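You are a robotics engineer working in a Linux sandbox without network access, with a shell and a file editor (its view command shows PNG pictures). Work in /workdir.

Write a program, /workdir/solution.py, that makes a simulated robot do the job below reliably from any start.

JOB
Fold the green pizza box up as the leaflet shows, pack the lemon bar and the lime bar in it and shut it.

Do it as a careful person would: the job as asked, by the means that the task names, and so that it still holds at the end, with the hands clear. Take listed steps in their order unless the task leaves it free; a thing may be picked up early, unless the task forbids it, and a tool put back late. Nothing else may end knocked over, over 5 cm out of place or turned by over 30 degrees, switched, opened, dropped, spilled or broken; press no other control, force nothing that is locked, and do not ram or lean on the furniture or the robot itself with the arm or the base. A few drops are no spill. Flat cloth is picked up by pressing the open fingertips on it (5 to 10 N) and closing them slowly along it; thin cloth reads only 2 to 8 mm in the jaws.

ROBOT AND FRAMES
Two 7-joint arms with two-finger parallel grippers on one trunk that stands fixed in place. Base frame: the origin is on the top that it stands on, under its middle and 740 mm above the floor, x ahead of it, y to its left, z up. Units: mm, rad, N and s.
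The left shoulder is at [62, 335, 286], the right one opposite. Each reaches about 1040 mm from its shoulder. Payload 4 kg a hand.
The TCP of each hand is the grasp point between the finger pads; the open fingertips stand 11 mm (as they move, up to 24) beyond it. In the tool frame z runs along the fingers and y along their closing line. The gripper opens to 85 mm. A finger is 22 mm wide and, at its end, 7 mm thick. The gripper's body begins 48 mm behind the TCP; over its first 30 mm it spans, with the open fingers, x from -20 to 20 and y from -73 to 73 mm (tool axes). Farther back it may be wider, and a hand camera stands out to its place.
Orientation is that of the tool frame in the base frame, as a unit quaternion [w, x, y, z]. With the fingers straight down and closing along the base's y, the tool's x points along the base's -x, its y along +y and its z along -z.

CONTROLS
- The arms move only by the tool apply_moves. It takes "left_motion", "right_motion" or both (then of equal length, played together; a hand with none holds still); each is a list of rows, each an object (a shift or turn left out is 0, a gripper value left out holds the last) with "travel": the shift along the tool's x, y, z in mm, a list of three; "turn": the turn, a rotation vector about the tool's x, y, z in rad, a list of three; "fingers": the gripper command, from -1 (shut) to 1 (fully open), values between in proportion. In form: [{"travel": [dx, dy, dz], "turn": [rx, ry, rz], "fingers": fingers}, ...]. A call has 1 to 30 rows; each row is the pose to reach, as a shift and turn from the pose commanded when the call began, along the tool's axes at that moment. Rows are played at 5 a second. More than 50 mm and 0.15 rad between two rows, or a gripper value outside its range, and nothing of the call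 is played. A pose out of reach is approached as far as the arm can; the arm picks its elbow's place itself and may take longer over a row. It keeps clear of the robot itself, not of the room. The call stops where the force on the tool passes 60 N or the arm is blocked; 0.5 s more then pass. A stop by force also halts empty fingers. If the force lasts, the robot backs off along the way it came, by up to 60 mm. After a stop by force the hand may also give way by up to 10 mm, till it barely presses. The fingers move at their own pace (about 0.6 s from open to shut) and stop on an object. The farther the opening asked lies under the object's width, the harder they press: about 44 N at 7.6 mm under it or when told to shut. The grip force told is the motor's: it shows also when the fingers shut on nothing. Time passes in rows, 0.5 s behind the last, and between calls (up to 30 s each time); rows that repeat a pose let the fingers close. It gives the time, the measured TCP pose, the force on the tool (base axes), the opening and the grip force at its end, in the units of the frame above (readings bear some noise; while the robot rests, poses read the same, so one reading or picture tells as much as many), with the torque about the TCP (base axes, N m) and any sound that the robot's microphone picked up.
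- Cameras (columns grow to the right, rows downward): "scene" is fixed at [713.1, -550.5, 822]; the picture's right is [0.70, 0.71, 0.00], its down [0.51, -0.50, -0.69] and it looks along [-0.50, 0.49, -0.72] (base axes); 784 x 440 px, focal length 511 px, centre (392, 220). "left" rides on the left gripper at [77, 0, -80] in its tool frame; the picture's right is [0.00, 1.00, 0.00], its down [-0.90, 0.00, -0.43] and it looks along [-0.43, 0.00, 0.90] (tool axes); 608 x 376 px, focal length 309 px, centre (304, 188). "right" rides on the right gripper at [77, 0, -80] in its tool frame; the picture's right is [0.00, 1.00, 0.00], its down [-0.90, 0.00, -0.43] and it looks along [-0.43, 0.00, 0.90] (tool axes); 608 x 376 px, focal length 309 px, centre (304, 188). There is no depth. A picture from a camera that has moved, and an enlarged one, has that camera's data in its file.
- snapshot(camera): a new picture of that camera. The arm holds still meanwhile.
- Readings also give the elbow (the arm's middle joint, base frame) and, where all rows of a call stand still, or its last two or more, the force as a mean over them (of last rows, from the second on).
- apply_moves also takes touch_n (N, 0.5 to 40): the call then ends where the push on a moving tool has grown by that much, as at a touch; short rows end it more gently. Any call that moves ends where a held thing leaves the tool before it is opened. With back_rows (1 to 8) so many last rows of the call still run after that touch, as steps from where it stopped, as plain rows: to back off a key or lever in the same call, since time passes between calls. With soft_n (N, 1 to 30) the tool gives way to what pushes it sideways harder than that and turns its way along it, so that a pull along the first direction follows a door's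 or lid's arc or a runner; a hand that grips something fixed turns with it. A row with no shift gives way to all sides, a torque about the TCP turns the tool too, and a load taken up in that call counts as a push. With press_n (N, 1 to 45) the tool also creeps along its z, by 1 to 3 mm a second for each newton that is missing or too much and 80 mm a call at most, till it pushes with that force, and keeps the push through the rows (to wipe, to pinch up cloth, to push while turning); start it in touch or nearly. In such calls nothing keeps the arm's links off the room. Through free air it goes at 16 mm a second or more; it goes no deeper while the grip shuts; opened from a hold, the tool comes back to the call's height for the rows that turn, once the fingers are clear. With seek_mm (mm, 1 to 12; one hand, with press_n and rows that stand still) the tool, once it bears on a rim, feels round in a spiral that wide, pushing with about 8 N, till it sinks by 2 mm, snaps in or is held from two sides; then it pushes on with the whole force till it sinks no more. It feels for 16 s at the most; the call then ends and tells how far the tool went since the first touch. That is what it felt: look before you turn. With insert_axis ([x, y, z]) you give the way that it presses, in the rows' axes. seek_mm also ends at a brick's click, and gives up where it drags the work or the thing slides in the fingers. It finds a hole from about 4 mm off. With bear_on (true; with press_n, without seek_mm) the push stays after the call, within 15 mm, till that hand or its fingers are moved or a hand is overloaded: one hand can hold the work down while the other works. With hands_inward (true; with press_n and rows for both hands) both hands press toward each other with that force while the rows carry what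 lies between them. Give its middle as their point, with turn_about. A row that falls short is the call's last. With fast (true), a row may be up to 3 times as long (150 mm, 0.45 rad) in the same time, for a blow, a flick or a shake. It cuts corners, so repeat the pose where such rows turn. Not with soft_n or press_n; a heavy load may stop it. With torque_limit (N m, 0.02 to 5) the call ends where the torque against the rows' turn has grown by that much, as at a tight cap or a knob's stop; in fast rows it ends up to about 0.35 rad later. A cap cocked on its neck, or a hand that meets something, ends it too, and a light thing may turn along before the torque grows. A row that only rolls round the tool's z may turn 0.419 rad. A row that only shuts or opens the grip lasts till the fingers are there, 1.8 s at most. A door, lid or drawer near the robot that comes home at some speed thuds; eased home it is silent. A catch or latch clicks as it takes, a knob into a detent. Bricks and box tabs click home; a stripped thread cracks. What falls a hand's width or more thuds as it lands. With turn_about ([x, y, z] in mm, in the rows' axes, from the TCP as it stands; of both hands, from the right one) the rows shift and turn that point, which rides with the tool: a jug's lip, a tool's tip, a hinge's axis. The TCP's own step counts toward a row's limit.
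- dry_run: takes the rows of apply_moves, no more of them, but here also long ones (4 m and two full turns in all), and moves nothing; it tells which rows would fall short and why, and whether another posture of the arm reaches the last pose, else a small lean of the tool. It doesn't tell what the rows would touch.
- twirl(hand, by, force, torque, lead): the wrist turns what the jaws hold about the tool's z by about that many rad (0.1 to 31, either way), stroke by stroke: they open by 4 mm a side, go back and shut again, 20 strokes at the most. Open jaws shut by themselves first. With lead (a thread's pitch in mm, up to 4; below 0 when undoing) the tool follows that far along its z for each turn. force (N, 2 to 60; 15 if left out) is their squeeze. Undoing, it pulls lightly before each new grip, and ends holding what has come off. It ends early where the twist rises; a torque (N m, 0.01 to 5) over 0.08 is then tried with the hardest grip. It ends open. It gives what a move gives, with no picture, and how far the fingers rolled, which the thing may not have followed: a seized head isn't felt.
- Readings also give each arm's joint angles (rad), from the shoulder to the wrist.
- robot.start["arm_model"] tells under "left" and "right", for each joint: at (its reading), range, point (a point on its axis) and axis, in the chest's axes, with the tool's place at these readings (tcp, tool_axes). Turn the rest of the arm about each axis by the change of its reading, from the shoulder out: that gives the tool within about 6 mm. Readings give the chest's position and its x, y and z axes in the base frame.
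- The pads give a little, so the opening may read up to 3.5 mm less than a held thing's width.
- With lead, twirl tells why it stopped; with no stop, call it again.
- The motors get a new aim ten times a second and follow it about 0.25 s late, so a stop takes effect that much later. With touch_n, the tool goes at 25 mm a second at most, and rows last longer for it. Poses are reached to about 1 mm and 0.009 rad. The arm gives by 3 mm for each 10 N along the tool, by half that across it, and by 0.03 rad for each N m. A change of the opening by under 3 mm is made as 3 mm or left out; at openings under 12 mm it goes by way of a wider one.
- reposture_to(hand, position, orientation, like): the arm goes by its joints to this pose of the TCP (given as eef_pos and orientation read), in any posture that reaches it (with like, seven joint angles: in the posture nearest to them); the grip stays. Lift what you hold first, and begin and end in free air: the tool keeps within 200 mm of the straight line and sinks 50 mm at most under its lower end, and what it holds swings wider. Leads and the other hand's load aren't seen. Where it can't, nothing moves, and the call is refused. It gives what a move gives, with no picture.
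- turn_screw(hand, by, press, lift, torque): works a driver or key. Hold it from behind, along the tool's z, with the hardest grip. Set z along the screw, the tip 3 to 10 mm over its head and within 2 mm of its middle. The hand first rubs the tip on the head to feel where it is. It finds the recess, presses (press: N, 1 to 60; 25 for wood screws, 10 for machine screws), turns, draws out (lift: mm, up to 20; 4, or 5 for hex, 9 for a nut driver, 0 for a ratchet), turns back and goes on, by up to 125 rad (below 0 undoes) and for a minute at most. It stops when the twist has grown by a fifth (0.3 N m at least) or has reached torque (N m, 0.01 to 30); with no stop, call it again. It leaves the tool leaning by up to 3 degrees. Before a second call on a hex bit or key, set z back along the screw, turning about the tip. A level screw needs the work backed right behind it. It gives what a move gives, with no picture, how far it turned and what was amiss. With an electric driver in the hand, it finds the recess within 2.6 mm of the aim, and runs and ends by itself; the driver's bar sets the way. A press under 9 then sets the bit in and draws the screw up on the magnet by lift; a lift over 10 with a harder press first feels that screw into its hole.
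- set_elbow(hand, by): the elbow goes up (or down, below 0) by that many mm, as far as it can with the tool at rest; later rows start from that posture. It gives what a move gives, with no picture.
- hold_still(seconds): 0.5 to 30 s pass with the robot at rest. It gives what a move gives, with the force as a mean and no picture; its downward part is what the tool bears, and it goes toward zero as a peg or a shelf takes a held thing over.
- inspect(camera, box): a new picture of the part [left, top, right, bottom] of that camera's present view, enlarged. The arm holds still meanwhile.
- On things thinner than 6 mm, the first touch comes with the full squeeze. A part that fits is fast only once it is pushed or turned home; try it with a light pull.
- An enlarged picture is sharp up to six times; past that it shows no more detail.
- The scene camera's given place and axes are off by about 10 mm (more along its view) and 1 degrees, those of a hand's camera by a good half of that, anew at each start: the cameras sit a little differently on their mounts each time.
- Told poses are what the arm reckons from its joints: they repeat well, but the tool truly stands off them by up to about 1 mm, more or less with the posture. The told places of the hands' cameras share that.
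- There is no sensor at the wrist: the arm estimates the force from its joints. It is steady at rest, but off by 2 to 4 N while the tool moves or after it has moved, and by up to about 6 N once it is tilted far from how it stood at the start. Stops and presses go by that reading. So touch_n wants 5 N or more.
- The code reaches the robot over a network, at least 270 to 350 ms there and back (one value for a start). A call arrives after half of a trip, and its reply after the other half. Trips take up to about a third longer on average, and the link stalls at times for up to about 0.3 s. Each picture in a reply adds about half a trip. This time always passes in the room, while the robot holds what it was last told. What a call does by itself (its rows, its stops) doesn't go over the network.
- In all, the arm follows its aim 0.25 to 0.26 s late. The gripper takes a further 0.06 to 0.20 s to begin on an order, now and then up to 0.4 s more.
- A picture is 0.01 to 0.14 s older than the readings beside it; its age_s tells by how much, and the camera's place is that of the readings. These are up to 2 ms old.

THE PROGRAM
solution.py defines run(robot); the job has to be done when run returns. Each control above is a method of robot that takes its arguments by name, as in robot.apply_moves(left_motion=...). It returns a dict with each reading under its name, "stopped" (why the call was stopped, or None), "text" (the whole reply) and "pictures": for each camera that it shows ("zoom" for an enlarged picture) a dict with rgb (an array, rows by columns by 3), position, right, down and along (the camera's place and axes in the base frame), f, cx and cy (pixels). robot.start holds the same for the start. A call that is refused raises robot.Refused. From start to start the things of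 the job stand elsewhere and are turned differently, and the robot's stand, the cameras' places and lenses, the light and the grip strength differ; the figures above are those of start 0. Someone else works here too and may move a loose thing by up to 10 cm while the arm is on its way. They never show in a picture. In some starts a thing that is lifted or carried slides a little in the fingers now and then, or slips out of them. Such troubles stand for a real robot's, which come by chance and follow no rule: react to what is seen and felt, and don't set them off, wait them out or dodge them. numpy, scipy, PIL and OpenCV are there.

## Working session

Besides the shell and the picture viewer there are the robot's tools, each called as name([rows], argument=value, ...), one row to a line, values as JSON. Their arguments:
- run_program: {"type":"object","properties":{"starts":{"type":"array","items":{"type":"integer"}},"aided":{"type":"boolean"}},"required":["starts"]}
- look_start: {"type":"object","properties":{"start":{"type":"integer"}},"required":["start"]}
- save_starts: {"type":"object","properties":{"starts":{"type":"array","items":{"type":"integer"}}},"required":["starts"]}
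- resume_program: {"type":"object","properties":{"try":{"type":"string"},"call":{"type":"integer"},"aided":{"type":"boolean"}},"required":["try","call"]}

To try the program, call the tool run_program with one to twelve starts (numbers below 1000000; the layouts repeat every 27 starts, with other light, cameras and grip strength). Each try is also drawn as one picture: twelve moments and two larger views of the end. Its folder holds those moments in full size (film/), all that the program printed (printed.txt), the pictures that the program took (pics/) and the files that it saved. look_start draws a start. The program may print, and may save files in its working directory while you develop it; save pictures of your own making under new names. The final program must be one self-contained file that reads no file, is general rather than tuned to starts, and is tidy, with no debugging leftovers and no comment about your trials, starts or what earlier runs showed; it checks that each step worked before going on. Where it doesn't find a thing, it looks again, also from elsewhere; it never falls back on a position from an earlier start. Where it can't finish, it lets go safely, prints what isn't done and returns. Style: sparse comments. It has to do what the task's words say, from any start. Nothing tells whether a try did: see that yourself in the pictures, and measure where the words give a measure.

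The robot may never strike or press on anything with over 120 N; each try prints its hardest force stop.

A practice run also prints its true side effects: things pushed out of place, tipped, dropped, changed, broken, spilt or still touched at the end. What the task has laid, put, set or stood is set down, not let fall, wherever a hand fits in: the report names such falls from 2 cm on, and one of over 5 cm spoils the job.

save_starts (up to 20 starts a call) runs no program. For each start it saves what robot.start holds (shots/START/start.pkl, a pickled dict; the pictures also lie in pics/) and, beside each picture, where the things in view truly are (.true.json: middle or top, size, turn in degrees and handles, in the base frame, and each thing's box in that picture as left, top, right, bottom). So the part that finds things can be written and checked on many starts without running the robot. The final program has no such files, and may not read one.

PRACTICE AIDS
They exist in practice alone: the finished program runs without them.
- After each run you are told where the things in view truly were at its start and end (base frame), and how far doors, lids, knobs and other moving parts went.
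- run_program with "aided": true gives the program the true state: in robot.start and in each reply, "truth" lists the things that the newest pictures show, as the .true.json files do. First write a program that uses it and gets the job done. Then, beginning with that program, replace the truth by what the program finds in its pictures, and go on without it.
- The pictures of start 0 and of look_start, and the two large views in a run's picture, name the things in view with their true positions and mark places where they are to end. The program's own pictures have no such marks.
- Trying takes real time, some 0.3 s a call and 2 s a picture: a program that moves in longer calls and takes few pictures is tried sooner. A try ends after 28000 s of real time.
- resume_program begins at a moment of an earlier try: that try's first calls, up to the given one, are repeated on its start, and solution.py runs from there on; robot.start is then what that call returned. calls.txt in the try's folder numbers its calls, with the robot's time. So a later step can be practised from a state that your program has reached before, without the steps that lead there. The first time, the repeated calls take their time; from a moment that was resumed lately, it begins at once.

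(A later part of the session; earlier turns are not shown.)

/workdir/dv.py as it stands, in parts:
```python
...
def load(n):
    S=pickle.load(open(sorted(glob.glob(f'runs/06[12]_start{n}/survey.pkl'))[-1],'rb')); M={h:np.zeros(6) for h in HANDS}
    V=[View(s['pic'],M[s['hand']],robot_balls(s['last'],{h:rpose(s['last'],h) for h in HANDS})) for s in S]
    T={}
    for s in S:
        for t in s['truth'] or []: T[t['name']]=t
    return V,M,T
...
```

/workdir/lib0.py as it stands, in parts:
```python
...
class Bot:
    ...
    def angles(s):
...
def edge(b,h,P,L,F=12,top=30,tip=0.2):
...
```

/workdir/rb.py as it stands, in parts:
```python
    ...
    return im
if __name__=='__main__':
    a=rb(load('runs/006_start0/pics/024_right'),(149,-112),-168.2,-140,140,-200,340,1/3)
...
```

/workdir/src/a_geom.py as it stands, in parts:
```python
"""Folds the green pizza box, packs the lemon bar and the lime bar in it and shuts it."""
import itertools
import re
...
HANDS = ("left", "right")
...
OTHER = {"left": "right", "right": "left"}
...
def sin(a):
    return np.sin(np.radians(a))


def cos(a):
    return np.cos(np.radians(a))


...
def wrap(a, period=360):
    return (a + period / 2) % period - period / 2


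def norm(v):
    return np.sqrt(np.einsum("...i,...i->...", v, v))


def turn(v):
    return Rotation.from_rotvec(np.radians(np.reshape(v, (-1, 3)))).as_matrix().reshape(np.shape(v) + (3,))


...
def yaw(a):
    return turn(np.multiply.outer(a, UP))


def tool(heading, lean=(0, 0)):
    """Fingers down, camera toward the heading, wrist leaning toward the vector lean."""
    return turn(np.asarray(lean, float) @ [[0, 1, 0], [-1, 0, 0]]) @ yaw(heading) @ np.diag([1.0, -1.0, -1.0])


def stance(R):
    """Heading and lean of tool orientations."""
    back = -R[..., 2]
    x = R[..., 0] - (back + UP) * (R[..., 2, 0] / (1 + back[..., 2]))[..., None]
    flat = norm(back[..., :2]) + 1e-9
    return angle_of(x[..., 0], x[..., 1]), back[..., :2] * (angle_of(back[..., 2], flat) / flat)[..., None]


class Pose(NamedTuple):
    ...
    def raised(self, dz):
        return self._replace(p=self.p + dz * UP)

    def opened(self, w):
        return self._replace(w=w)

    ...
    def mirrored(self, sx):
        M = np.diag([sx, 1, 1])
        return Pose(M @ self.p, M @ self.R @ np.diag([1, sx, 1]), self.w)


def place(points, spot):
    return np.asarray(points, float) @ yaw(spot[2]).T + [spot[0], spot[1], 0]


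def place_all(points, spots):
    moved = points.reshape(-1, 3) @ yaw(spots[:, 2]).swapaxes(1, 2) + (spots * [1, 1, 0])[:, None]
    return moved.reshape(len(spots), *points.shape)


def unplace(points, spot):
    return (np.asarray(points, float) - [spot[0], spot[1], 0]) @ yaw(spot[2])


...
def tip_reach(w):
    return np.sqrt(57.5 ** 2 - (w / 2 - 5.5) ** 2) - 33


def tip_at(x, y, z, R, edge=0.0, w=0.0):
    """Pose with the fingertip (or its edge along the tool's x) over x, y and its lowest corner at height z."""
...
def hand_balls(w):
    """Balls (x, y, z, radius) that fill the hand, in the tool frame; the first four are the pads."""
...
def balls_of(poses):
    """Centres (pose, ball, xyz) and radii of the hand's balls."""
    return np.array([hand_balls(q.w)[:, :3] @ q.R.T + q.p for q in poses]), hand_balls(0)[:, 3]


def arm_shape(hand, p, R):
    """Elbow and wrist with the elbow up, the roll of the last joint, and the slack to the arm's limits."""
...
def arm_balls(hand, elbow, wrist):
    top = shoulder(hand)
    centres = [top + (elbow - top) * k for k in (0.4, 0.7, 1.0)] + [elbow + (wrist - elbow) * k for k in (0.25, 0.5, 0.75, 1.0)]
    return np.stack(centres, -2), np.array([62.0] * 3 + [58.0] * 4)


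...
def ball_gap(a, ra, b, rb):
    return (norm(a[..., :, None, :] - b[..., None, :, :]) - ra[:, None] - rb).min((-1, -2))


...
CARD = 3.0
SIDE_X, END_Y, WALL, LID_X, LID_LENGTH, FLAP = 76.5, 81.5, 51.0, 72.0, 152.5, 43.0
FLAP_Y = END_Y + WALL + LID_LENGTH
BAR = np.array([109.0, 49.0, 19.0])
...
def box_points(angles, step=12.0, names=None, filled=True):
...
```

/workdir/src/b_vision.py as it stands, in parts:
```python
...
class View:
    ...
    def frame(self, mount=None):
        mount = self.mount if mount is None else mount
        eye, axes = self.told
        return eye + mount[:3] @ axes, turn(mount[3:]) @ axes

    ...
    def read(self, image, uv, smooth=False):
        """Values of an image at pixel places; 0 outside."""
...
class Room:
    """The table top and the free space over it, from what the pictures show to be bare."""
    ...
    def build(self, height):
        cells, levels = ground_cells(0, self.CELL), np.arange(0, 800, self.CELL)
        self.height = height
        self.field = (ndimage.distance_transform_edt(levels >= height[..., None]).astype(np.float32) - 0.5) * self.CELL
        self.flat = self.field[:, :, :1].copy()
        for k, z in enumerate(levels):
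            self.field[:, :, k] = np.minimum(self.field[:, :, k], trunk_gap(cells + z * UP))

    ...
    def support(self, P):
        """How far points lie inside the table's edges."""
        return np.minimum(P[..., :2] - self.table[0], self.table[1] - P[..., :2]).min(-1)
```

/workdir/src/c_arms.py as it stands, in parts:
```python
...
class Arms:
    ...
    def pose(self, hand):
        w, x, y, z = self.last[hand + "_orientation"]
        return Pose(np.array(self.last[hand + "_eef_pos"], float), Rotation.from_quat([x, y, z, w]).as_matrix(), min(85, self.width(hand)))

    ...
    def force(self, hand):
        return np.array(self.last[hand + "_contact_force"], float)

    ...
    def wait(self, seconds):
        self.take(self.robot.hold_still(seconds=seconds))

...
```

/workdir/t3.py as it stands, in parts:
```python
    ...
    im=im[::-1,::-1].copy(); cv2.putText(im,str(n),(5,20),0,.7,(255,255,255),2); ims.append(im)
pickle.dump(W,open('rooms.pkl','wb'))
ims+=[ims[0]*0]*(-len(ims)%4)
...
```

```bash
cd /workdir; cat > src/d_jobs.py <<'E'


# ---------------------------------------------------------------- the steps of the job, in the box frame

HOVER = 144.0
SIDES, WINGS = ([(kind, sx) for sx in (-1, 1)] for kind in ("side", "wing"))
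EARS = [("ear", sx, sy) for sx in (-1, 1) for sy in (-1, 1)]
SIDES_UP = {**dict.fromkeys(SIDES, 92), **dict.fromkeys(EARS, -35)}
EARS_IN = {**dict.fromkeys(SIDES, 89), **dict.fromkeys(EARS, 90)}
TRAY = {**EARS_IN, "front": 90, "rim": 81, "inner": 98}
LID_READY = {**TRAY, **dict.fromkeys(WINGS, 61), "flap": 100}
OPEN_BOX = {**LID_READY, "back": 40}
SHUT_BOX = {**LID_READY, **dict.fromkeys(WINGS, 88), "back": 90, "lid": 90}


class Way(NamedTuple):
    """A manner in which one hand can play its part: key poses from hovering on, and what the step makes its rows from."""
    poses: list
    at: object
    cost: float
    line: float = 0.0
    footing: tuple = ()


def over(pose):
    return pose.raised(max(HOVER - pose.p[2], 50))


def toward(heading, length):
    return length * np.array([cos(heading), sin(heading)])


def stances(leans):
    """Tool orientations that lean about one of their own axes only, so that the pads bear on a face or an edge."""
    for heading in range(0, 360, 45):
        yield tool(heading), 0.0
        for lean, way in itertools.product(leans, range(0, 360, 90)):
            yield tool(heading, toward(heading + way, lean)), (lean / 20) ** 2


def holders(places, angles, leans=(10, 18)):
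    """Ways to press the card onto the table at one of the places (x, y, cost, line)."""
    walls = cKDTree(box_points(angles, 6))
    for (x, y, cost, line), (R, strain) in itertools.product(places, stances(leans)):
        q = tip_at(x, y, CARD, R)
        centres, radii = balls_of([q])
        if (walls.query(centres[0, 4:])[0] - radii[4:]).min() > 3:
            yield Way([over(q), q], q, cost + 0.6 * strain, line, (x, y, 0))


class Step:
    """parts: the ways for each hand; shapes: the box as it passes; watch: hinge -> range to look for it in afterwards."""
    drags_first, wall = False, None
    watch = {}

    def follows(self, angles):
        return {}


class Fold(Step):
    """Lifts a panel by its edge and bends it well past upright, since the crease springs back."""

    def __init__(self, panel, hinge, length, before, bend, least, hold):
        self.name, self.panel, self.hinge, self.length, self.bend, self.least = "folding up a " + (panel if panel == "flap" else panel[0]), panel, hinge, length, bend, least
        self.ears = [ear for ear in EARS if panel == ("side", ear[1])]
        self.shapes = [{**before, panel: a, **dict.fromkeys(self.ears, b)} for a, b in ((20, 0), (55, 0), (90, -40))]
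        self.watch = {panel: (0, 112), **dict.fromkeys(self.ears, (-60, 5))}
        places = [(*place([hold, v, 0], hinge)[:2], abs(v) / 90, v) for v in (-35, 0, 35)]
        self.parts = [list(self.workers()), list(holders(places, {**before, **dict.fromkeys(SIDES, 92)}))]

    def workers(self):
        for v, heading, lean in itertools.product((-35, 0, 35), (0, 180), (0, -8, 8, -15, 15)):
            def at(u, z, v=v, R=tool(heading, (0, lean)), edge=-11 * cos(heading)):
                return tip_at(u, v, z, R, edge).placed(self.hinge)
            poses = [over(at(self.length + 5, 0)), at(self.length + 5, 0), at(0, 40), at(min(-24, self.arc(self.bend)[0]), 10)]
            yield Way(poses, at, abs(v) / 90 + (lean / 16) ** 2, v)

    def arc(self, a):
        r = self.length - 9
        return r * cos(a) + 1.5 * sin(a), max(4, 1.5 + r * sin(a) - 1.5 * cos(a))

    def perform(self, angles, attempt, hand, holder):
        at, length, now = hand.at, self.length, angles.get(self.panel, 0)
        holder.hold(38)
        if now < 45:
            table = hand.feel_table(lambda z: at(-24, z)) - 0.4 * attempt
            hand.go(15, at(-24, 8), at(length + 5, 8))
            depth = hand.push(lambda d: at(length - d, table), 12)
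            r = length - depth
            hand.go(12, *[at(r * cos(a), r * sin(a) + table) for a in (10, 20, 30)], at(length + 5, 22), at(length + 5, table))
            stroke, bend = [at(r, table), at(r - 1, 6), at(r - 4, 12), at(r - 9, 19)], self.bend
        else:
            hand.go(30, at(length + 5, 27))
            stroke, bend = [], self.bend + (6 if now > 0.8 * self.least else 0)
        hand.go(8, *stroke, *[at(*self.arc(a)) for a in np.linspace(42, bend, 11)])
        hand.arms.wait(5)
        hand.go(20, *[at(*self.arc(a)) for a in np.arange(bend - 25, 60, -25)], at(length - 5, 0.8 * length))

    def done(self, angles):
        return angles.get(self.panel, 0) >= self.least


class Ear(Step):
    """Sweeps an ear inward with the closed fingers, then sets its side upright again."""

    def __init__(self, panel):
        self.name, self.panel, (_, self.sx, self.sy) = "turning an ear in", panel, panel
        self.shapes, self.watch = [SIDES_UP, EARS_IN], {panel: (-60, 125)}
        places = [(-42 * self.sx, 0, 0, 0), (0, -45 * self.sy, 0, 0), (0, 200 if self.sy < 0 else -125, 0.2, 0)]
        self.parts = [list(self.workers()), list(holders(places, EARS_IN, (12,)))]

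    def workers(self):
        for R, strain in stances((12,)):
            pads = np.array([[x, y, z] for x in (-11, 11) for y in (-6.5, 6.5) for z in (0, -30)]) @ R.T

            def touch(point, normal, z, R=R, pads=pads):
                point, normal = (np.array([self.sx, self.sy]) * v for v in (point, normal))
                return tip_at(*point + normal * (CARD / 2 - (pads[:, :2] @ normal).min()), z, R)

            def at(a, touch=touch):
                return touch([81, 78] + toward(a + 90, 38), toward(a, 1), 18)
            yield Way([over(at(-62)), at(-62), at(45), at(156)], (at, touch), strain)

    def perform(self, angles, attempt, hand, holder):
        (at, touch), now = hand.at, angles.get(self.panel, 0)
        holder.hold(20)
        first, bend = min(now - 27, 45), 155 + (7 if now > 70 else 0)
        hand.go(30, over(at(first)), at(first))
        hand.go(12, *[at(a) for a in np.linspace(first, bend, 14)])
        hand.arms.wait(3)
        hand.go(18, *[at(a) for a in (135, 115, 95, 75, 55)])
        push = lambda u, z: touch([SIDE_X + u, 45], [1, 0], z)
        hand.go(25, at(55).raised(45), push(18, 63), push(18, 33))
        hand.go(10, push(-1, 33), push(-1, 33), push(-1, 33), push(18, 33))

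    def done(self, angles):
        return angles.get(self.panel, 0) >= 84


class LiftFront(Step):
    """Takes the whole front flap off the table by friction on its side edge."""
    name, shapes, watch = "lifting the front wall", [{**EARS_IN, "front": a} for a in (12, 50)], {"front": (0, 60)}

    def __init__(self):
        ways = []
        for sx, heading, lean in itertools.product((-1, 1), (0, 180), (0, -8, 8, -14, 14)):
            def at(d, a, z=0.0, sx=sx, R=tool(heading, (0, lean)), edge=-11 * cos(heading)):
                return tip_at(71.6 + d, -END_Y - 92 * cos(a), z + 92 * sin(a), R, edge).mirrored(sx)
            ways.append(Way([over(at(8, 0)), at(8, 0), at(-18, 0), at(-6, 50)], at, (lean / 16) ** 2, 0, (50 * sx, -170, 0)))
        self.parts = [ways, list(holders([(0, -10, 0, 0), (0, 30, 0.3, 0)], EARS_IN))]

    def perform(self, angles, attempt, hand, holder):
        at = hand.at
        holder.hold(38)
        table = hand.feel_table(lambda z: at(-18, 0, z)) - 0.4 * attempt
        depth = 5 + 1.5 * attempt
        hand.go(12, at(-18, 0, 7), at(5, 0, 7), at(5, 0, table))
        hand.go(6, at(1 - depth, 0, table))
        hand.go(11, *[at(-depth, a) for a in (10, 20, 35, 50)])
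        hand.arms.wait(1.5)
        hand.go(20, at(8, 50))

    def done(self, angles):
        return angles.get("front", 0) >= 13


class Crease(Step):
    """Stands the front wall up and wipes its rim and the inner wall over, which breaks both creases."""
    name, watch = "creasing the front wall", {"front": (0, 95), "rim": (0, 90), "inner": (0, 100)}
    shapes = [{**EARS_IN, "front": a} for a in (20, 55)]

    def __init__(self):
        ways = []
        for x, heading, lean in itertools.product((-20, 20), (270, 90), (0, -8, 8)):
            def at(u, z, x=x, R=tool(heading, (lean, 0)), edge=11 * sin(heading)):
                return tip_at(x, -END_Y - u, z, R, edge)
            ways.append(Way([over(at(115, 0)), at(115, 15), at(0, 80), at(-60, 45)], at, (lean / 10) ** 2))
        self.parts = [ways, list(holders([(x, y, 0, 0) for x in (-30, 30) for y in (58, 170)], EARS_IN))]

    def follows(self, angles):
        return {"front": 51, "rim": 46, "inner": 52}

    def perform(self, angles, attempt, hand, holder):
        at = hand.at
        holder.hold(35)
        hand.go(30, at(115, 15))
        hand.go(10, *[at(108 * cos(a), 80 * sin(a)) for a in (18, 35, 45, 55, 65, 75, 85)], at(1.5, 80))
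        hand.go(6, *[at(-1.5 * cos(a) - 28 * sin(a), 52.5 + 28 * cos(a) - 1.5 * sin(a)) for a in range(15, 91, 15)], at(-49, 51))
        sweep = ((15, 22), (30, 22), (45, 26), (60, 26), (70, 30), (80, 30))
        hand.go(6, *[at(-29.3 - r * cos(a) + 1.5 * sin(a), 52.5 - r * sin(a) - 1.5 * cos(a)) for a, r in sweep])
        hand.go(4, at(-26, 21), at(-22, 21))
        hand.arms.wait(2)
        hand.go(10, at(-42, 21), at(-60, 45))

    def done(self, angles):
        return angles.get("front", 0) > 35 and angles.get("rim", 0) + angles.get("inner", 0) > 70


class Roll(Step):
    """One hand straddles the front wall and pinches the inner wall against it; the other presses the tabs home."""
    name, watch = "locking the front wall", {"front": (30, 95), "rim": (30, 95), "inner": (30, 120)}
    shapes = [{**EARS_IN, "front": 51, "rim": 46, "inner": 52}, TRAY]

    def __init__(self):
        pinchers, pressers = [], []
        for sx in (-1, 1):
            for heading, lean in itertools.product((0, 180), (0, 8, -8)):
                def at(u, z, tilt, w, sx=sx, heading=heading, lean=lean):
                    R = turn([tilt, 0, 0]) @ tool(heading, (lean, 0))
                    outer_tip = [35, -END_Y - u, z + 11 * abs(sin(lean))]
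                    return Pose(outer_tip - R @ [0, cos(heading) * w / 2, tip_reach(w)], R, w).mirrored(sx)
                poses = [over(at(70, 43, 30, 50)), at(70, 43, 30, 50), at(6, 40, 30, 45), at(3, 39, 10, 32), at(0, 20, 0, 15), at(0, 20, 0, 7)]
                pinchers.append(Way(poses, at, (lean / 11) ** 2, 100 * sx))
            for hold, heading in itertools.product(holders([(-30 * sx, 58, 0, 0), (0, 170, 0.2, 0)], EARS_IN, (12,)), (90, 180, 270)):
                press = lambda z, sx=sx, R=tool(heading, (-16, 0)): tip_at(-56, -78, z, R).mirrored(sx)
                if abs(wrap(stance(hold.at.R)[0] - stance(press(0).R)[0])) < 95:
                    pressers.append(Way([hold.poses[0], hold.at, hold.at, hold.at, press(75), press(50)], (hold.at, press), hold.cost, 100 * sx, hold.footing))
        self.parts = [pinchers, pressers]

    def follows(self, angles):
        return {name: TRAY[name] for name in self.watch}

    def perform(self, angles, attempt, hand, helper):
        at, (hold, press) = hand.at, helper.at
        if self.done(angles, 12):
            hand.go(30, over(at(12, 20, 0, 32)), at(12, 20, 0, 32))
        else:
            helper.hold(35, hold)
            hand.go(30, at(70, 43, 30, 50))
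            hand.go(10, at(30, 41, 30, 48), at(6, 40, 30, 45))
            hand.go(5, at(4, 40, 25, 39), at(3, 40, 20, 35), at(3, 39, 10, 32), at(3, 33, 0, 26), at(3, 26, 0, 20), at(3, 22, 0, 15))
        hand.go(4, *[at(0, 20, 0, 7)] * 4)
        helper.rise()
        helper.travel(press(75))
        hand.arms.heard = ""
        helper.go(8, press(52))
        for z in (46, 42, 39, 36):
            helper.go(3, press(z))
            if hand.arms.heard.count("click") > 1 or helper.force()[2] > 42:
                break
        self.clicks += hand.arms.heard.count("click")
        hand.go(10, *[at(3, 20, 0, 14)] * 3, *[at(12, 20, 0, 32)] * 3)

    clicks = 0

    def done(self, angles, slack=0):
        upright = angles.get("front", 0) > 80 and angles.get("rim", 0) + angles.get("inner", 0) > 160
        return upright and (slack or self.clicks > 0)


def pinches(wall):
    """Ways to hold a standing wall between the pads."""
    hinge = (0, 3.5 - END_Y, -90) if wall == "front" else (SIDE_X * wall[1], 0, 90 - 90 * wall[1])
    for v, heading, lean in itertools.product((-42, 0, 42), (90, 270), (0, -10, 10, -20, 20)):
        q = Pose(np.array([0, v, 43.0]), tool(heading, (0, lean)), 30).placed(hinge)
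        yield Way([over(q), q], q, abs(v) / 200 + (lean / 22) ** 2)


class RaiseBack(Step):
    """One hand tips the tray so that the other gets behind the lid's end and swings lid and back wall up."""
    name, watch = "raising the back wall", {"back": (0, 70)}
    shapes = [{**LID_READY, "back": a} for a in (8, 30, 60, 90)]

    def __init__(self):
        ways = []
        for x, heading, lean in itertools.product((-20, 20), (90, 270), (0, -8, 8, -16, 16)):
            def at(u, z, x=x, R=tool(heading, (lean, 12)), edge=-11 * sin(heading)):
                return Pose(np.array([x, END_Y + u, z]) - R @ [edge, 0, tip_reach(0) - 14], R)
            ways.append(Way([over(at(225, 43)), at(225, 43), at(*self.arc(50)), at(*self.arc(95))], at, (lean / 20) ** 2))
        self.parts = [ways, list(pinches("front"))]

    @staticmethod
    def arc(a):
        return 202 * cos(a) + 1.5 * sin(a), 1.5 + 202 * sin(a)

    def perform(self, angles, attempt, hand, holder):
        at, grip, foot = hand.at, holder.at.opened(2), np.array([0, -83, 0])
        tipped = lambda a: Pose(foot + turn([a, 0, 0]) @ (grip.p - foot), turn([a, 0, 0]) @ grip.R, 2)
        holder.pinch()
        hand.go(30, at(225, 43))
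        holder.go(5, *map(tipped, (3, 6, 9)))
        hand.go(6, at(198.5 - 1.5 * attempt, 43))
        holder.go(5, *map(tipped, (6, 3, 0)))
        hand.go(20, *[at(*self.arc(a)) for a in (18, 25, 35, 45, 55, 65, 75, 85, 95)])
        hand.arms.wait(5)
        hand.go(20, *[at(*self.arc(a)) for a in range(80, 29, -10)], at(215, 100))
        holder.go(10, *[holder.at] * 3)

    def done(self, angles):
        return angles.get("back", 0) > 25


def bar_grips(z=7.0):
    """Ways to hold a bar by its long sides, in its own frame."""
    for heading, lean in itertools.product((0, 180), (0, -10, 10, -20, 20)):
        q = tip_at(0, 0, z, tool(heading, (lean, 0)), w=46).opened(66)
        yield Way([over(q), q], q, (lean / 22) ** 2)


class Pack(Step):
    """Sets a bar down in the tray."""
    shapes = [OPEN_BOX]

    def __init__(self, y):
        self.name, self.slot = "packing a bar", np.array([0, y, 0.0])
        placed = [way._replace(poses=[q.opened(54).raised(CARD).placed(self.slot) for q in way.poses]) for way in bar_grips()]
        self.parts = [placed]


def lid_point(back, lid, along, inward):
    """y and z of a point given along the lid from its hinge and inward from its plane."""
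    return np.array([END_Y, CARD / 2]) + toward(back, WALL) + toward(back + lid, along) + toward(back + lid + 90, inward)


class LowerLid(Step):
    """Both hands squeeze the wings inward and carry the lid by them till they stick between the sides."""
    name, watch = "bringing the lid down", {"back": (30, 100), "lid": (0, 92)}
    shapes = [{**LID_READY, "back": a, "lid": b} for a, b in ((40, 0), (70, 0), (90, 40))]
    COURSE = ((50, 0, 0), (60, 0, 0), (70, 0, 0), (80, 5, 0), (88, 10, 0), (90, 20, 0), (90, 28, 5), (90, 36, 10), (90, 44, 12),
              (90, 52, 12), (90, 60, 12), (90, 68, 12), (90, 76, 12))

    def __init__(self):
        self.parts = [list(self.squeezers(sx)) for sx in (-1, 1)]

    def squeezers(self, sx):
        for heading, out, lean in itertools.product((0, 180), (12, 4), (0, -10, 10)):
            def at(x, back, lid, ahead=0, R=tool(heading, (out, lean)), edge=-11 * cos(heading)):
                y, z = lid_point(back, lid, 122, 24)
                return Pose(np.array([x, y - ahead, z]) - R @ [edge, 0, tip_reach(0)], R).mirrored(sx)
            poses = [at(110, 40, 0).raised(55), at(110, 40, 0), at(66, 40, 0), at(66, 90, 20), at(66, 90, 76, 12), at(95, 90, 76, 12)]
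            yield Way(poses, at, (lean / 12) ** 2 + (12 - out) / 12)

    def follows(self, angles):
        return {"back": 88, "lid": 58, **dict.fromkeys(WINGS, 88)}

    def perform(self, angles, attempt, *hands):
        def both(step, *course):
            hands[0].together(hands[1], step, *([hand.at(*point) for point in course] for hand in hands))

        back, lid = angles["back"], angles.get("lid", 0)
        both(30, (110, back, lid))
        both(8, (66, back, lid))
        both(11, *[(66, *point) for point in self.COURSE if point[0] + point[1] > back + lid + 4])
        hands[0].arms.wait(5)
        both(8, (95, *self.COURSE[-1]))

    def done(self, angles):
        return angles.get("back", 0) + angles.get("lid", 0) > 135


class PressLid(Step):
    """Presses the lid home with one finger."""
    name, watch, shapes = "shutting the lid", {"lid": (20, 95)}, [SHUT_BOX]

    def __init__(self):
        ways = []
        for R, strain in stances((12,)):
            def at(a, R=R):
                y, z = lid_point(90, a, 122, -CARD / 2)
                return tip_at(0, y, z + 8 * cos(a), R)
            ways.append(Way([at(40).raised(20), at(60), at(92)], at, strain))
        self.parts = [ways]

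    def follows(self, angles):
        return {name: SHUT_BOX[name] for name in ("back", "lid", *WINGS)}

    def perform(self, angles, attempt, hand):
        if hand.go(8, *map(hand.at, (50, 62, 70, 76, 82, 87, 90, 92)), touch_n=18) is None:
            hand.arms.wait(5)
        hand.go(6, hand.pose().raised(12))

    def done(self, angles):
        return angles.get("back", 0) + angles.get("lid", 0) > 174


def stages():
    """The leaflet's order; the steps of one stage may come in any order."""
    return [
        [Fold(("side", sx), (SIDE_X * sx, 0, 90 - 90 * sx), WALL, {}, 165, 86, -121) for sx in (-1, 1)],
        [Ear(ear) for ear in EARS],
        [LiftFront()], [Crease()], [Roll()],
        [Fold(("wing", sx), (LID_X * sx, 215, 90 - 90 * sx), FLAP, TRAY, 110, 52, -108) for sx in (-1, 1)],
        [Fold("flap", (0, FLAP_Y, 90), FLAP, {**LID_READY, "flap": 0}, 175, 96, -95)],
        [RaiseBack()], [Pack(44)], [Pack(-19)], [LowerLid()], [PressLid()],
    ]
E
cat > src/e_plan.py <<'E'


# ---------------------------------------------------------------- planning: where the box has to lie, and which hand does what

def strain(margin, easy):
    return np.where(margin < 0, np.inf, 1.5 * np.clip(1 - margin / easy, 0, 1) ** 2)


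def body(hand, p, R, w):
    """Balls of the hand and its arm, their radii, the slack of the joints and the roll of the last."""
    shape = hand_balls(w)
    elbow, wrist, roll, slack = arm_shape(hand, p, R)
    arm, radii = arm_balls(hand, elbow, wrist)
    return np.concatenate([p[..., None, :] + shape[:, :3] @ R.swapaxes(-1, -2), arm], -2), np.r_[shape[:, 3], radii], slack, roll


def box_gap(room, shapes, spots):
    """Room round the box at each spot; below zero also where it would hang too far over the table's edge."""
    points = np.unique(np.round(np.vstack([box_points(shape, 30, filled=False) for shape in shapes])), axis=0)
    gap = room.support(spots) - 60
    for flat in (True, False):
        chosen, at = points[(points[:, 2] < 4) == flat], np.flatnonzero(gap > -20)
        if len(chosen):
            gap[at] = np.minimum(gap[at], room.gap(place_all(chosen, spots[at]), flat).min(1, initial=99) - 5)
    return gap


def way_cost(room, hand, way, spots):
    """Cost at each spot, and the balls of the forearm there."""
    p, R = place_all(np.array([q.p for q in way.poses]), spots), yaw(spots[:, 2])[:, None] @ np.array([q.R for q in way.poses])
    elbow, wrist, roll, slack = arm_shape(hand, p, R)
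    cost = way.cost + strain(np.where(np.ptp(roll, axis=1) < 180, slack.min(1), -1), 35)
    if way.footing:
        cost += strain(room.support(place_all(np.array(way.footing, float), spots)) - 12, 12)
    at = np.flatnonzero(cost < np.inf)
    balls, radii, _, _ = body(hand, p[at], R[at], max(q.w for q in way.poses))
    cost[at] += strain((room.gap(balls) - radii).min((1, 2)) - 4, 25)
    return cost, arm_balls(hand, elbow, wrist)[0][:, :, 2:].astype(np.float32)


def in_step(a, b):
    k = np.arange(max(len(a.poses), len(b.poses)))
    return np.minimum(k, len(a.poses) - 1), np.minimum(k, len(b.poses) - 1)


def pairings(step):
    """(cost, index, index) of the ways in which the two hands keep clear of each other."""
    if not hasattr(step, "pairs"):
        balls = [[balls_of(way.poses) for way in part] for part in step.parts]
        step.pairs = []
        for (i, a), (j, b) in itertools.product(*map(enumerate, step.parts)):
            if abs(a.line - b.line) <= 40:
                k, m = in_step(a, b)
                gap = ball_gap(balls[0][i][0][k], balls[0][i][1], balls[1][j][0][m], balls[1][j][1]).min()
                if gap > 2:
                    step.pairs.append((float(strain(gap, 16)), i, j))
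        step.pairs.sort(key=lambda pair: pair[0] + step.parts[0][pair[1]].cost + step.parts[1][pair[2]].cost)
    return step.pairs


def cast(room, step, spots):
    """The least cost of a step with the box at each spot, and the hands and ways that give it."""
    total, roles = strain(box_gap(room, step.shapes, spots), 15), [None] * len(spots)
    at = np.flatnonzero(total < np.inf)
    best, chosen, options = np.full(len(at), np.inf), np.zeros(len(at), int), []
    cost_of = functools.cache(lambda hand, part, i: way_cost(room, hand, step.parts[part][i], spots[at]))
    pairs = pairings(step) if len(step.parts) > 1 else [(0, i, None) for i in range(len(step.parts[0]))]
    for (cost, i, j), hand in itertools.product(pairs if len(at) else [], HANDS):
        own, arm = cost_of(hand, 0, i)
        option = {hand: step.parts[0][i]}
        if j is not None and (own + cost < best).any():
            option[OTHER[hand]] = step.parts[1][j]
            other, other_arm = cost_of(OTHER[hand], 1, j)
            own = own + other + cost
            near, (k, m), radii = np.flatnonzero(own < best), in_step(*option.values()), np.full(5, 56.0)
            own[near] += strain(ball_gap(arm[near][:, k], radii, other_arm[near][:, m], radii).min(1), 30)
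        if len(option) == len(step.parts):
            chosen[own < best], best = len(options), np.minimum(own, best)
            options.append(option)
    total[at] += best
    for s, k in zip(at[best < np.inf], chosen[best < np.inf]):
        roles[s] = options[k]
    return total, roles


def bar_gap(points, spot):
    local = unplace(points, spot)
    return norm(np.maximum(abs(local) - BAR * [0.5, 0.5, 1], 0))


def shift_cost(a, b):
    d = a[..., None, :] - b
    return 3 + norm(d[..., :2]) / 120 + abs(wrap(d[..., 2])) / 30


class Plan:
    """The cost of every step at every station of a grid, and of all that is left from there on."""

    def __init__(self, room, spot, order):
        grid = np.mgrid[60:361:15, -330:331:22, -60:61:12].reshape(3, -1).T + np.array([0, 0, round(spot[2] / 180) * 180.0])
        grid = grid[box_gap(room, [SIDES_UP], grid) > 0]
        casts = {step: cast(room, step, grid) for stage in order for step in stage}
        useful = np.min([cost for cost, _ in casts.values()], 0) < np.inf
        self.room, self.order, self.stations = room, order, grid[useful]
        self.own = {step: cost[useful] for step, (cost, _) in casts.items()}
        self.roles = {step: list(itertools.compress(roles, useful)) for step, (_, roles) in casts.items()}

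    def reckon(self, bars):
        """Bars that lie in a step's way add to its cost, for they have to be put aside."""
        self.known, self.cost = {}, {}
        for step, own in self.own.items():
            at = np.flatnonzero(own < np.inf)
            self.cost[step] = own.copy()
            self.cost[step][at] += self.hindrance(step, self.stations[at], bars)

    @staticmethod
    def hindrance(step, spots, bars):
        points = place_all(box_points(step.shapes[0], 40, filled=False), spots)
        return sum(0.6 * (bar_gap(points, bar).min(1) < 25) for bar in bars)

    def pending(self, left):
        return next(([step for step in stage if step in left] for stage in self.order if left.intersection(stage)), [])

    def ahead(self, left):
        """Cost of the steps that are left, for each station where the next of them may be done."""
        if not left:
            return np.zeros(len(self.stations))
        if left not in self.known:
            self.known[left] = np.min([self.cost[step] + self.onward(left - {step}, self.stations) for step in self.pending(left)], 0)
        return self.known[left]

    def onward(self, left, spots):
        """The same with the box at any spot, from where it may be shifted first."""
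        if not left:
            return np.zeros(len(spots))
        ahead = self.ahead(left)
        good = np.argsort(ahead)[:250]
        nearest = cKDTree(self.stations / [15, 22, 12]).query(spots / [15, 22, 12], distance_upper_bound=0.9)[1]
        return np.minimum(np.r_[ahead, np.inf][nearest], (shift_cost(spots, self.stations[good]) + ahead[good]).min(1))

    def choices(self, left, spot, bars, movable):
        """(cost, step, station or None for here, roles) for what to do next, the best first."""
        found = []
        for step in self.pending(left):
            cost, roles = cast(self.room, step, spot[None])
            cost = cost + self.hindrance(step, spot[None], bars) + np.minimum(self.onward(left - {step}, spot[None]), 1e3)
            found.append((cost[0], step, None, roles[0]))
            if movable:
                cost = self.cost[step] + shift_cost(spot, self.stations) + np.minimum(self.onward(left - {step}, self.stations), 1e3)
                found += [(cost[k], step, self.stations[k], self.roles[step][k]) for k in np.argsort(cost)[:60]]
        return sorted((choice for choice in found if choice[0] < np.inf), key=lambda choice: choice[0])
E
sed -i 's/^import itertools/import functools\nimport itertools/' src/a_geom.py
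cat > t4.py <<'E'
exec(open('dv.py').read())
W=pickle.load(open('rooms.pkl','rb'))
def room_of(n):
    s,B,H,tb=W[n]; R=Room.__new__(Room); R.build(H); R.table=tb; s=s.copy(); s[2]=s[2]%360 if abs(wrap(s[2]))>90 else wrap(s[2]); return R,s,list(B.values())
def label(st): return type(st).__name__[:5]+(str(getattr(st,'panel','')).replace("'",'').replace(' ','').replace('(','').replace(')',''))
if __name__=='__main__':
  t=time.time(); order=stages(); print([(label(s),[len(p) for p in s.parts],len(pairings(s)) if len(s.parts)>1 else 0) for g in order for s in g],time.time()-t)
  for n in map(int,sys.argv[1:]):
    R,s,B=room_of(n); t=time.time(); P=Plan(R,s,order); t1=time.time()-t; P.reckon(B)
    left=frozenset(P.own); o=f'{n} N{len(P.stations)} {t1:.0f}s {np.round(s)} '; first=True
    bad=[label(k) for k,v in P.own.items() if v.min()==np.inf]
    while left:
        C=P.choices(left,s,B,not first); first=False
        if not C: o+=' STUCK '+label(P.pending(left)[0]); left-={P.pending(left)[0]}; continue
        c,st,stn,roles=C[0]
        if stn is not None: s=stn; o+=f'\n    ->{s.astype(int).tolist()}'
        o+=f" {label(st)}:{list(roles)[0][0]}{cast(R,st,s[None])[0][0]:.1f}"; left-={st}
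    print(o,bad,f'{time.time()-t:.0f}s')
E
python t4.py 0 24
```

```text
[('Foldside,-1', [30, 102], 110), ('Foldside,1', [30, 102], 110), ('Earear,-1,-1', [40, 100], 2215), ('Earear,-1,1', [40, 100], 2113), ('Earear,1,-1', [40, 100], 2215), ('Earear,1,1', [40, 100], 2113), ('LiftF', [20, 140], 2402), ('Creas', [12, 176], 1708), ('Roll', [12, 180], 296), ('Foldwing,-1', [30, 216], 904), ('Foldwing,1', [30, 216], 904), ('Foldflap', [30, 216], 326), ('Raise', [20, 30], 600), ('Pack', [10], 0), ('Pack', [10], 0), ('Lower', [12, 12], 123), ('Press', [40], 0)] 4.7280449867248535
0 N3019 43s [ 151. -112.  192.]  Foldside,-1:r2.6
    ->[285, -88, 192] Foldside,1:l1.1 Earear,-1,-1:l0.2 Earear,-1,1:r0.2 Earear,1,-1:l0.2 Earear,1,1:l0.6 LiftF:l0.0 Creas:l0.0 Roll:l0.8 Foldwing,-1:r0.3 Foldwing,1:l1.4 Foldflap:r1.1 Raise:r0.0 Pack:l0.0 Pack:l0.0 Lower:r0.8 Press:l0.0 [] 47s
24 N2342 29s [ 233. -164.  180.]  Foldside,-1:r1.4
    ->[255, 110, 180] Foldside,1:r1.3 Earear,-1,-1:l0.2 Earear,-1,1:l0.2 Earear,1,-1:r0.2 Earear,1,1:r0.2 LiftF:l0.2 Creas:l0.8 Roll:l0.7 Foldwing,-1:r0.2 Foldwing,1:l0.2 Foldflap:r1.1 Raise:r0.4 Pack:l0.0 Pack:r0.0 Lower:l0.0 Press:r0.0 [] 32s
```

```bash
cd /workdir; sed -i 's/return type(st).__name__\[:5\]+(str(getattr(st,.panel.,..))/return type(st).__name__[:3]+(str(getattr(st,"panel",""))[2:3]+str(getattr(st,"panel",""))[-3:-1]/' t4.py; grep -n "def label" t4.py; (python t4.py 1 2 3 5 7 15 21 38 > /tmp/a.txt &  python t4.py 16 18 47 50 41 10 4 6 > /tmp/b.txt; wait); tail -qn +2 /tmp/a.txt /tmp/b.txt
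```

```text
5:def label(st): return type(st).__name__[:3]+(str(getattr(st,"panel",""))[2:3]+str(getattr(st,"panel",""))[-3:-1].replace("'",'').replace(' ','').replace('(','').replace(')',''))
1 N2542 30s [ 100. -146.  182.]  STUCK Fols-1
    ->[255, -110, 180] Fols1:l1.3 Eare-1:r0.2 Eare1:r0.2 Eare-1:l0.2 Eare1:l0.2 Lif:l0.0 Cre:l0.1 Rol:l0.2
    ->[255, 0, 180] Folw1:l0.5 Folw-1:r0.2 Folala:r1.1 Rai:r0.3 Pac:l0.0 Pac:l0.0 Low:r0.0 Pre:l0.0 [] 34s
2 N907 12s [166.  52. -17.]  Fols1:r2.8
    ->[135, 132, 24] Fols-1:r2.1 Eare1:r0.5 Eare-1:l0.6
    ->[210, -44, 24] Eare-1:l1.3 Eare1:l0.7 Lif:r0.4 Cre:r0.1 Rol:r0.8 Folw1:l1.1
    ->[180, -66, 0] Folw-1:r0.2 Folala:r2.4 Rai:r1.4 Pac:l0.0 Pac:l0.0 Low:l2.7 Pre:l0.0 [] 15s
3 N2282 28s [ 202. -124.  202.]  Fols-1:r1.1
    ->[255, -110, 180] Fols1:l1.3 Eare-1:r0.2 Eare1:r0.2 Eare-1:l0.2 Eare1:l0.2 Lif:l0.0 Cre:l0.1 Rol:l0.2
    ->[255, 0, 180] Folw1:l0.5 Folw-1:r0.2 Folala:r1.1 Rai:r0.3 Pac:l0.0 Pac:l0.0 Low:r0.0 Pre:l0.0 [] 32s
5 N187 4s [ 51. 180.   5.]  STUCK Fols-1
    ->[135, -110, 36] Fols1:l1.1 Eare-1:r0.4 Eare1:l0.9
    ->[210, -132, 36] Eare1:l0.2
    ->[195, -44, 60] Eare-1:r0.5 Lif:r0.7
    ->[210, -66, 36] Cre:r0.2
    ->[165, 0, 24] Rol:r0.7 Folw-1:r1.7 Folw1:r3.5
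    ->[210, -44, 36] Folala:r1.9 STUCK Rai
    ->[180, 0, 24] Pac:l0.2 Pac:l0.2 Low:l3.6 Pre:l0.4 ['Rai'] 6s
7 N585 8s [ 101. -161.  188.]  STUCK Fols-1
    ->[165, -132, 228] Fols1:l1.6 Eare-1:l0.4 Eare1:r0.2 Eare-1:l0.6
    ->[165, -66, 156] Eare1:l0.7 Lif:l0.8 Cre:r0.2 Rol:l0.3
    ->[135, 44, 192] Folw-1:r0.7 Folw1:l0.3 Folala:r1.5
    ->[165, -66, 228] Rai:r0.4 Pac:l0.0 Pac:l0.1 Low:r1.4 Pre:l0.0 [] 10s
15 N1224 16s [217. 116.  17.]  Fols-1:r2.1
    ->[180, 44, 24] Fols1:l2.0 Eare-1:r0.5 Eare1:r1.2 Eare-1:r0.4 Eare1:l0.8 Lif:r0.0 Cre:l0.1 Rol:r0.3
    ->[165, -132, -12] Folw-1:r0.4 Folw1:r1.2 Folala:r1.3 Rai:r0.8 Pac:l0.0 Pac:l0.0 Low:l0.8 Pre:l0.0 [] 20s
21 N2068 27s [222. 272. 170.]  STUCK Fols-1
    ->[255, 110, 180] Fols1:r1.3 Eare-1:l0.2 Eare1:l0.2 Eare1:r0.2 Eare-1:r0.2 Lif:l0.2 Cre:l0.8 Rol:l0.7 Folw-1:r0.2 Folw1:l0.2 Folala:r1.1 Rai:r0.4 Pac:l0.0 Pac:r0.0 Low:l0.0 Pre:r0.0 [] 30s
38 N2486 32s [ 175. -175.  171.]  Fols-1:r2.9
    ->[255, -132, 180] Fols1:l1.5 Eare-1:r0.2 Eare1:r0.2 Eare-1:l0.4 Eare1:l0.2 Lif:l0.0 Cre:l0.1 Rol:l0.3
    ->[255, -22, 180] Folw-1:r0.2 Folw1:l0.7 Folala:r1.1 Rai:r0.2 Pac:l0.0 Pac:l0.0 Low:r0.7 Pre:l0.0 [] 35s
16 N354 6s [ 48. 151.   2.]  STUCK Fols-1
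    ->[180, -154, 36] Fols1:r1.9 Eare1:l0.3 Eare1:l0.4
    ->[165, -44, 12] Eare-1:l0.7 Eare-1:r0.2 Lif:r0.6 Cre:l0.6 Rol:r2.1 Folw-1:r0.5
    ->[270, -330, 12] Folw1:r0.6 Folala:r1.3 Rai:l0.2 Pac:l0.0 Pac:r0.3
    ->[225, -176, 36] Low:l5.2 Pre:l0.0 [] 8s
18 N900 12s [167.   2.  11.]  STUCK Fols-1
    ->[150, 22, 0] Fols1:r2.3 Eare1:r0.6 Eare-1:r0.4 Eare1:l0.8
    ->[225, -22, 24] Eare-1:r0.7 Lif:r0.0 Cre:l0.1 Rol:r0.4 Folw-1:r0.6
    ->[270, -88, 36] Folw1:l1.1 Folala:r1.2 Rai:r0.7
    ->[195, -44, 12] Pac:l0.0 Pac:l0.0 Low:l1.1 Pre:l0.0 [] 15s
47 N2336 28s [  87. -157.  189.]  STUCK Fols-1
    ->[255, -154, 180] Fols1:l1.4 Eare-1:r0.2 Eare1:r0.3 Eare-1:l0.2 Eare1:l1.1 Lif:l0.0 Cre:l0.1 Rol:l0.4
    ->[255, -44, 180] Folw-1:r0.6 Folw1:l0.8 Folala:r1.1 Rai:r0.2 Pac:l0.0 Pac:l0.0 Low:r2.0 Pre:l0.0 [] 32s
50 N1346 18s [180.  76.  36.]  Fols1:l2.7
    ->[165, 132, 24] Fols-1:r1.3 Eare1:r0.5 Eare-1:l0.5 Eare1:r2.0
    ->[240, 132, 0] Eare-1:r0.6 Lif:r0.0 Cre:r0.2 Rol:r0.7 Folw1:l1.3
    ->[255, 44, 0] Folw-1:r0.9 Folala:l1.1 Rai:l0.2 Pac:l0.0 Pac:l0.0
    ->[180, 0, 12] Low:r1.6 Pre:l0.0 [] 20s
41 N2299 29s [182. -97. 209.]  Fols-1:r1.1
    ->[255, -154, 180] Fols1:l1.4 Eare-1:r0.2 Eare1:r0.3 Eare-1:l0.2 Eare1:l1.1 Lif:l0.0 Cre:l0.1 Rol:l0.4
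    ->[255, -44, 180] Folw-1:r0.6 Folw1:l0.8 Folala:r1.1 Rai:r0.2 Pac:l0.0 Pac:l0.0 Low:r2.0 Pre:l0.0 [] 32s
10 N2271 29s [ 207. -177.  197.]  Fols-1:r1.8
    ->[255, -154, 180] Fols1:l1.4 Eare-1:r0.2 Eare1:r0.3 Eare-1:l0.2 Eare1:l1.1 Lif:l0.0 Cre:l0.1 Rol:l0.4
    ->[240, -44, 192] Folw-1:r0.2 Folw1:l2.0 Folala:r1.1 Rai:r0.0 Pac:l0.0 Pac:l0.0 Low:r2.5 Pre:l0.0 [] 33s
4 N2286 31s [ 161. -156.  191.]  STUCK Fols-1
    ->[255, -132, 180] Fols1:l1.5 Eare-1:r0.2 Eare1:r0.2 Eare-1:l0.4 Eare1:l0.2 Lif:l0.0 Cre:l0.1 Rol:l0.3
    ->[255, -22, 180] Folw-1:r0.2 Folw1:l0.7 Folala:r1.1 Rai:r0.2 Pac:l0.0 Pac:l0.0 Low:r0.7 Pre:l0.0 [] 34s
6 N2423 30s [ 189. -165.  193.]  Fols-1:r2.0
    ->[255, -110, 180] Fols1:l1.3 Eare-1:r0.2 Eare1:r0.2 Eare-1:l0.2 Eare1:l0.2 Lif:l0.0 Cre:l0.1 Rol:l0.2
    ->[255, 0, 180] Folw1:l0.5 Folw-1:r0.2 Folala:r1.1 Rai:r0.3 Pac:l0.0 Pac:l0.0 Low:r0.0 Pre:l0.0 [] 34s
```

```bash
cd /workdir; python - <<'E'
s=open('src/d_jobs.py').read()
a=s.index("        places = [(*place([hold, v, 0]"); b=s.index("    def arc(self, a):")
s=s[:a]+'''        places = [(*place([u, v, 0], hinge)[:2], abs(v) / 120, v) for u, v in holds]
        self.parts = [list(self.workers(lines)), list(holders(places, before))]

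    def workers(self, lines):
        for v, heading, lean in itertools.product(lines, (0, 180), (0, -10, 10, -19, 19)):
            def at(u, z, v=v, heading=heading, lean=lean):
                R = tool(heading, (np.clip((z - 10 - u) / 3, 0, 10) * (z > 10), lean))
                return Pose([u, v, z + 6.5 * abs(sin(lean))] - R @ [-11 * cos(heading), 0, tip_reach(0)], R).placed(self.hinge)
            poses = [over(at(self.length + 5, 0)), at(self.length + 5, 0), at(-24, 3), at(*self.arc(80)), at(*self.arc(self.bend))]
            yield Way(poses, at, abs(v) / 150 + (lean / 18) ** 2, v)

'''+s[b:]
s=s.replace("def __init__(self, panel, hinge, length, before, bend, least, hold):","def __init__(self, panel, hinge, length, before, bend, least, lines, holds):")
s=s.replace("WALL, {}, 165, 86, -121) for","WALL, {}, 165, 86, (-50, 0, 50), SIDE_HOLDS) for")
s=s.replace("TRAY, 110, 52, -108) for","TRAY, 110, 52, (-22, 35), [(-112, v) for v in (-45, 0, 45)]) for")
s=s.replace("175, 96, -95)]","175, 96, (-35, 0, 35), [(-110, v) for v in (-35, 0, 35)])]")
s=s.replace('''def stages():''','''SIDE_HOLDS = [(-121, -50), (-121, 0), (-121, 50), (-85, -62), (-85, 62)]


def stages():''')
s=s.replace("holders(places, before))]","holders(places, {**before, **dict.fromkeys(SIDES, 92)}))]")
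open('src/d_jobs.py','w').write(s)
s=open('src/e_plan.py').read()
s=s.replace("if abs(a.line - b.line) <= 40:","if abs(a.line - b.line) < 120:")
s=s.replace("step.pairs.append((float(strain(gap, 16)), i, j))","step.pairs.append((float(strain(gap, 16)) + ((a.line - b.line) / 80) ** 2, i, j))")
open('src/e_plan.py','w').write(s)
E
cat > t5.py <<'E'
import sys; A=sys.argv; sys.argv=A[:1]; __name__='x'
exec(open('t4.py').read())
order=stages()
for n in STARTS:
    R,s,B=room_of(n); o=f'{n} {np.round(s)}'
    for st in order[0]:
        c,roles=cast(R,st,s[None]); g=box_gap(R,st.shapes,s[None])[0]
        o+=f' | gap{g:.0f} c{c[0]:.1f}'
        if c[0]<np.inf:
            (h,w),(h2,w2)=roles[0].items(); o+=f" {h[0]} v{w.line} hold{np.round(w2.footing[:2])} lean{np.round(stance(w2.at.R)[1])}"
        elif g>0: o+=str([[sum(way_cost(R,h,w,s[None])[0][0]<np.inf for w in p).item() for h in HANDS] for p in st.parts])
    print(o)
E
python t5.py
```

```text
0 [ 151. -112.  192.] | gap45 c1.8 r v0 hold[ 9. 62.] lean[18. -0.] | gap-5 cinf
1 [ 100. -146.  182.] | gap82 c2.1 r v0 hold[ 9. 62.] lean[ 13. -13.] | gap-5 cinf
2 [166.  52. -17.] | gap-5 cinf | gap7 c2.0 r v-50 hold[-44.   0.] lean[7. 7.]
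3 [ 202. -124.  202.] | gap74 c0.9 r v-50 hold[44. -0.] lean[ -0. -10.] | gap13 c1.0 l v-50 hold[-44.   0.] lean[ 0. 10.]
4 [ 161. -156.  191.] | gap87 c1.9 r v0 hold[ 44. -50.] lean[ -0. -10.] | gap-30 cinf
5 [ 51. 180.   5.] | gap-5 cinf | gap9 c3.7 l v0 hold[-8. 62.] lean[-13. -13.]
6 [ 189. -165.  193.] | gap87 c1.2 r v0 hold[ 44. -50.] lean[ -0. -10.] | gap-8 cinf
7 [ 101. -161.  188.] | gap31 c2.7 r v0 hold[ 9. 62.] lean[ 13. -13.] | gap-19 cinf
10 [ 207. -177.  197.] | gap69 c1.0 r v0 hold[ 44. -50.] lean[ -0. -10.] | gap8 c2.0 l v-50 hold[-44.   0.] lean[-0. -0.]
38 [ 175. -175.  171.] | gap94 c1.8 r v0 hold[ 44. -50.] lean[ -0. -18.] | gap-18 cinf
41 [182. -97. 209.] | gap80 c0.9 r v-50 hold[44. -0.] lean[ -0. -10.] | gap-5 cinf
15 [217. 116.  17.] | gap7 c1.7 r v-50 hold[44. -0.] lean[ -0. -10.] | gap7 cinf[[0, 0], [157, 217]]
16 [ 48. 151.   2.] | gap-5 cinf | gap21 c3.0 l v0 hold[-8. 62.] lean[-18.   0.]
18 [167.   2.  11.] | gap-5 cinf | gap23 c3.3 r v-50 hold[-44.   0.] lean[-0. -0.]
47 [  87. -157.  189.] | gap16 c2.7 r v0 hold[ 9. 62.] lean[ 13. -13.] | gap-14 cinf
21 [222. 272. 170.] | gap54 c2.2 l v50 hold[44. -0.] lean[-7.  7.] | gap-6 cinf
50 [180.  76.  36.] | gap13 cinf[[2, 0], [167, 222]] | gap23 c1.5 l v0 hold[-44. -50.] lean[ -0. -18.]
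24 [ 233. -164.  180.] | gap43 c1.0 r v0 hold[ 44. -50.] lean[ -0. -10.] | gap13 c1.4 l v-50 hold[-44.   0.] lean[-0. -0.]
```

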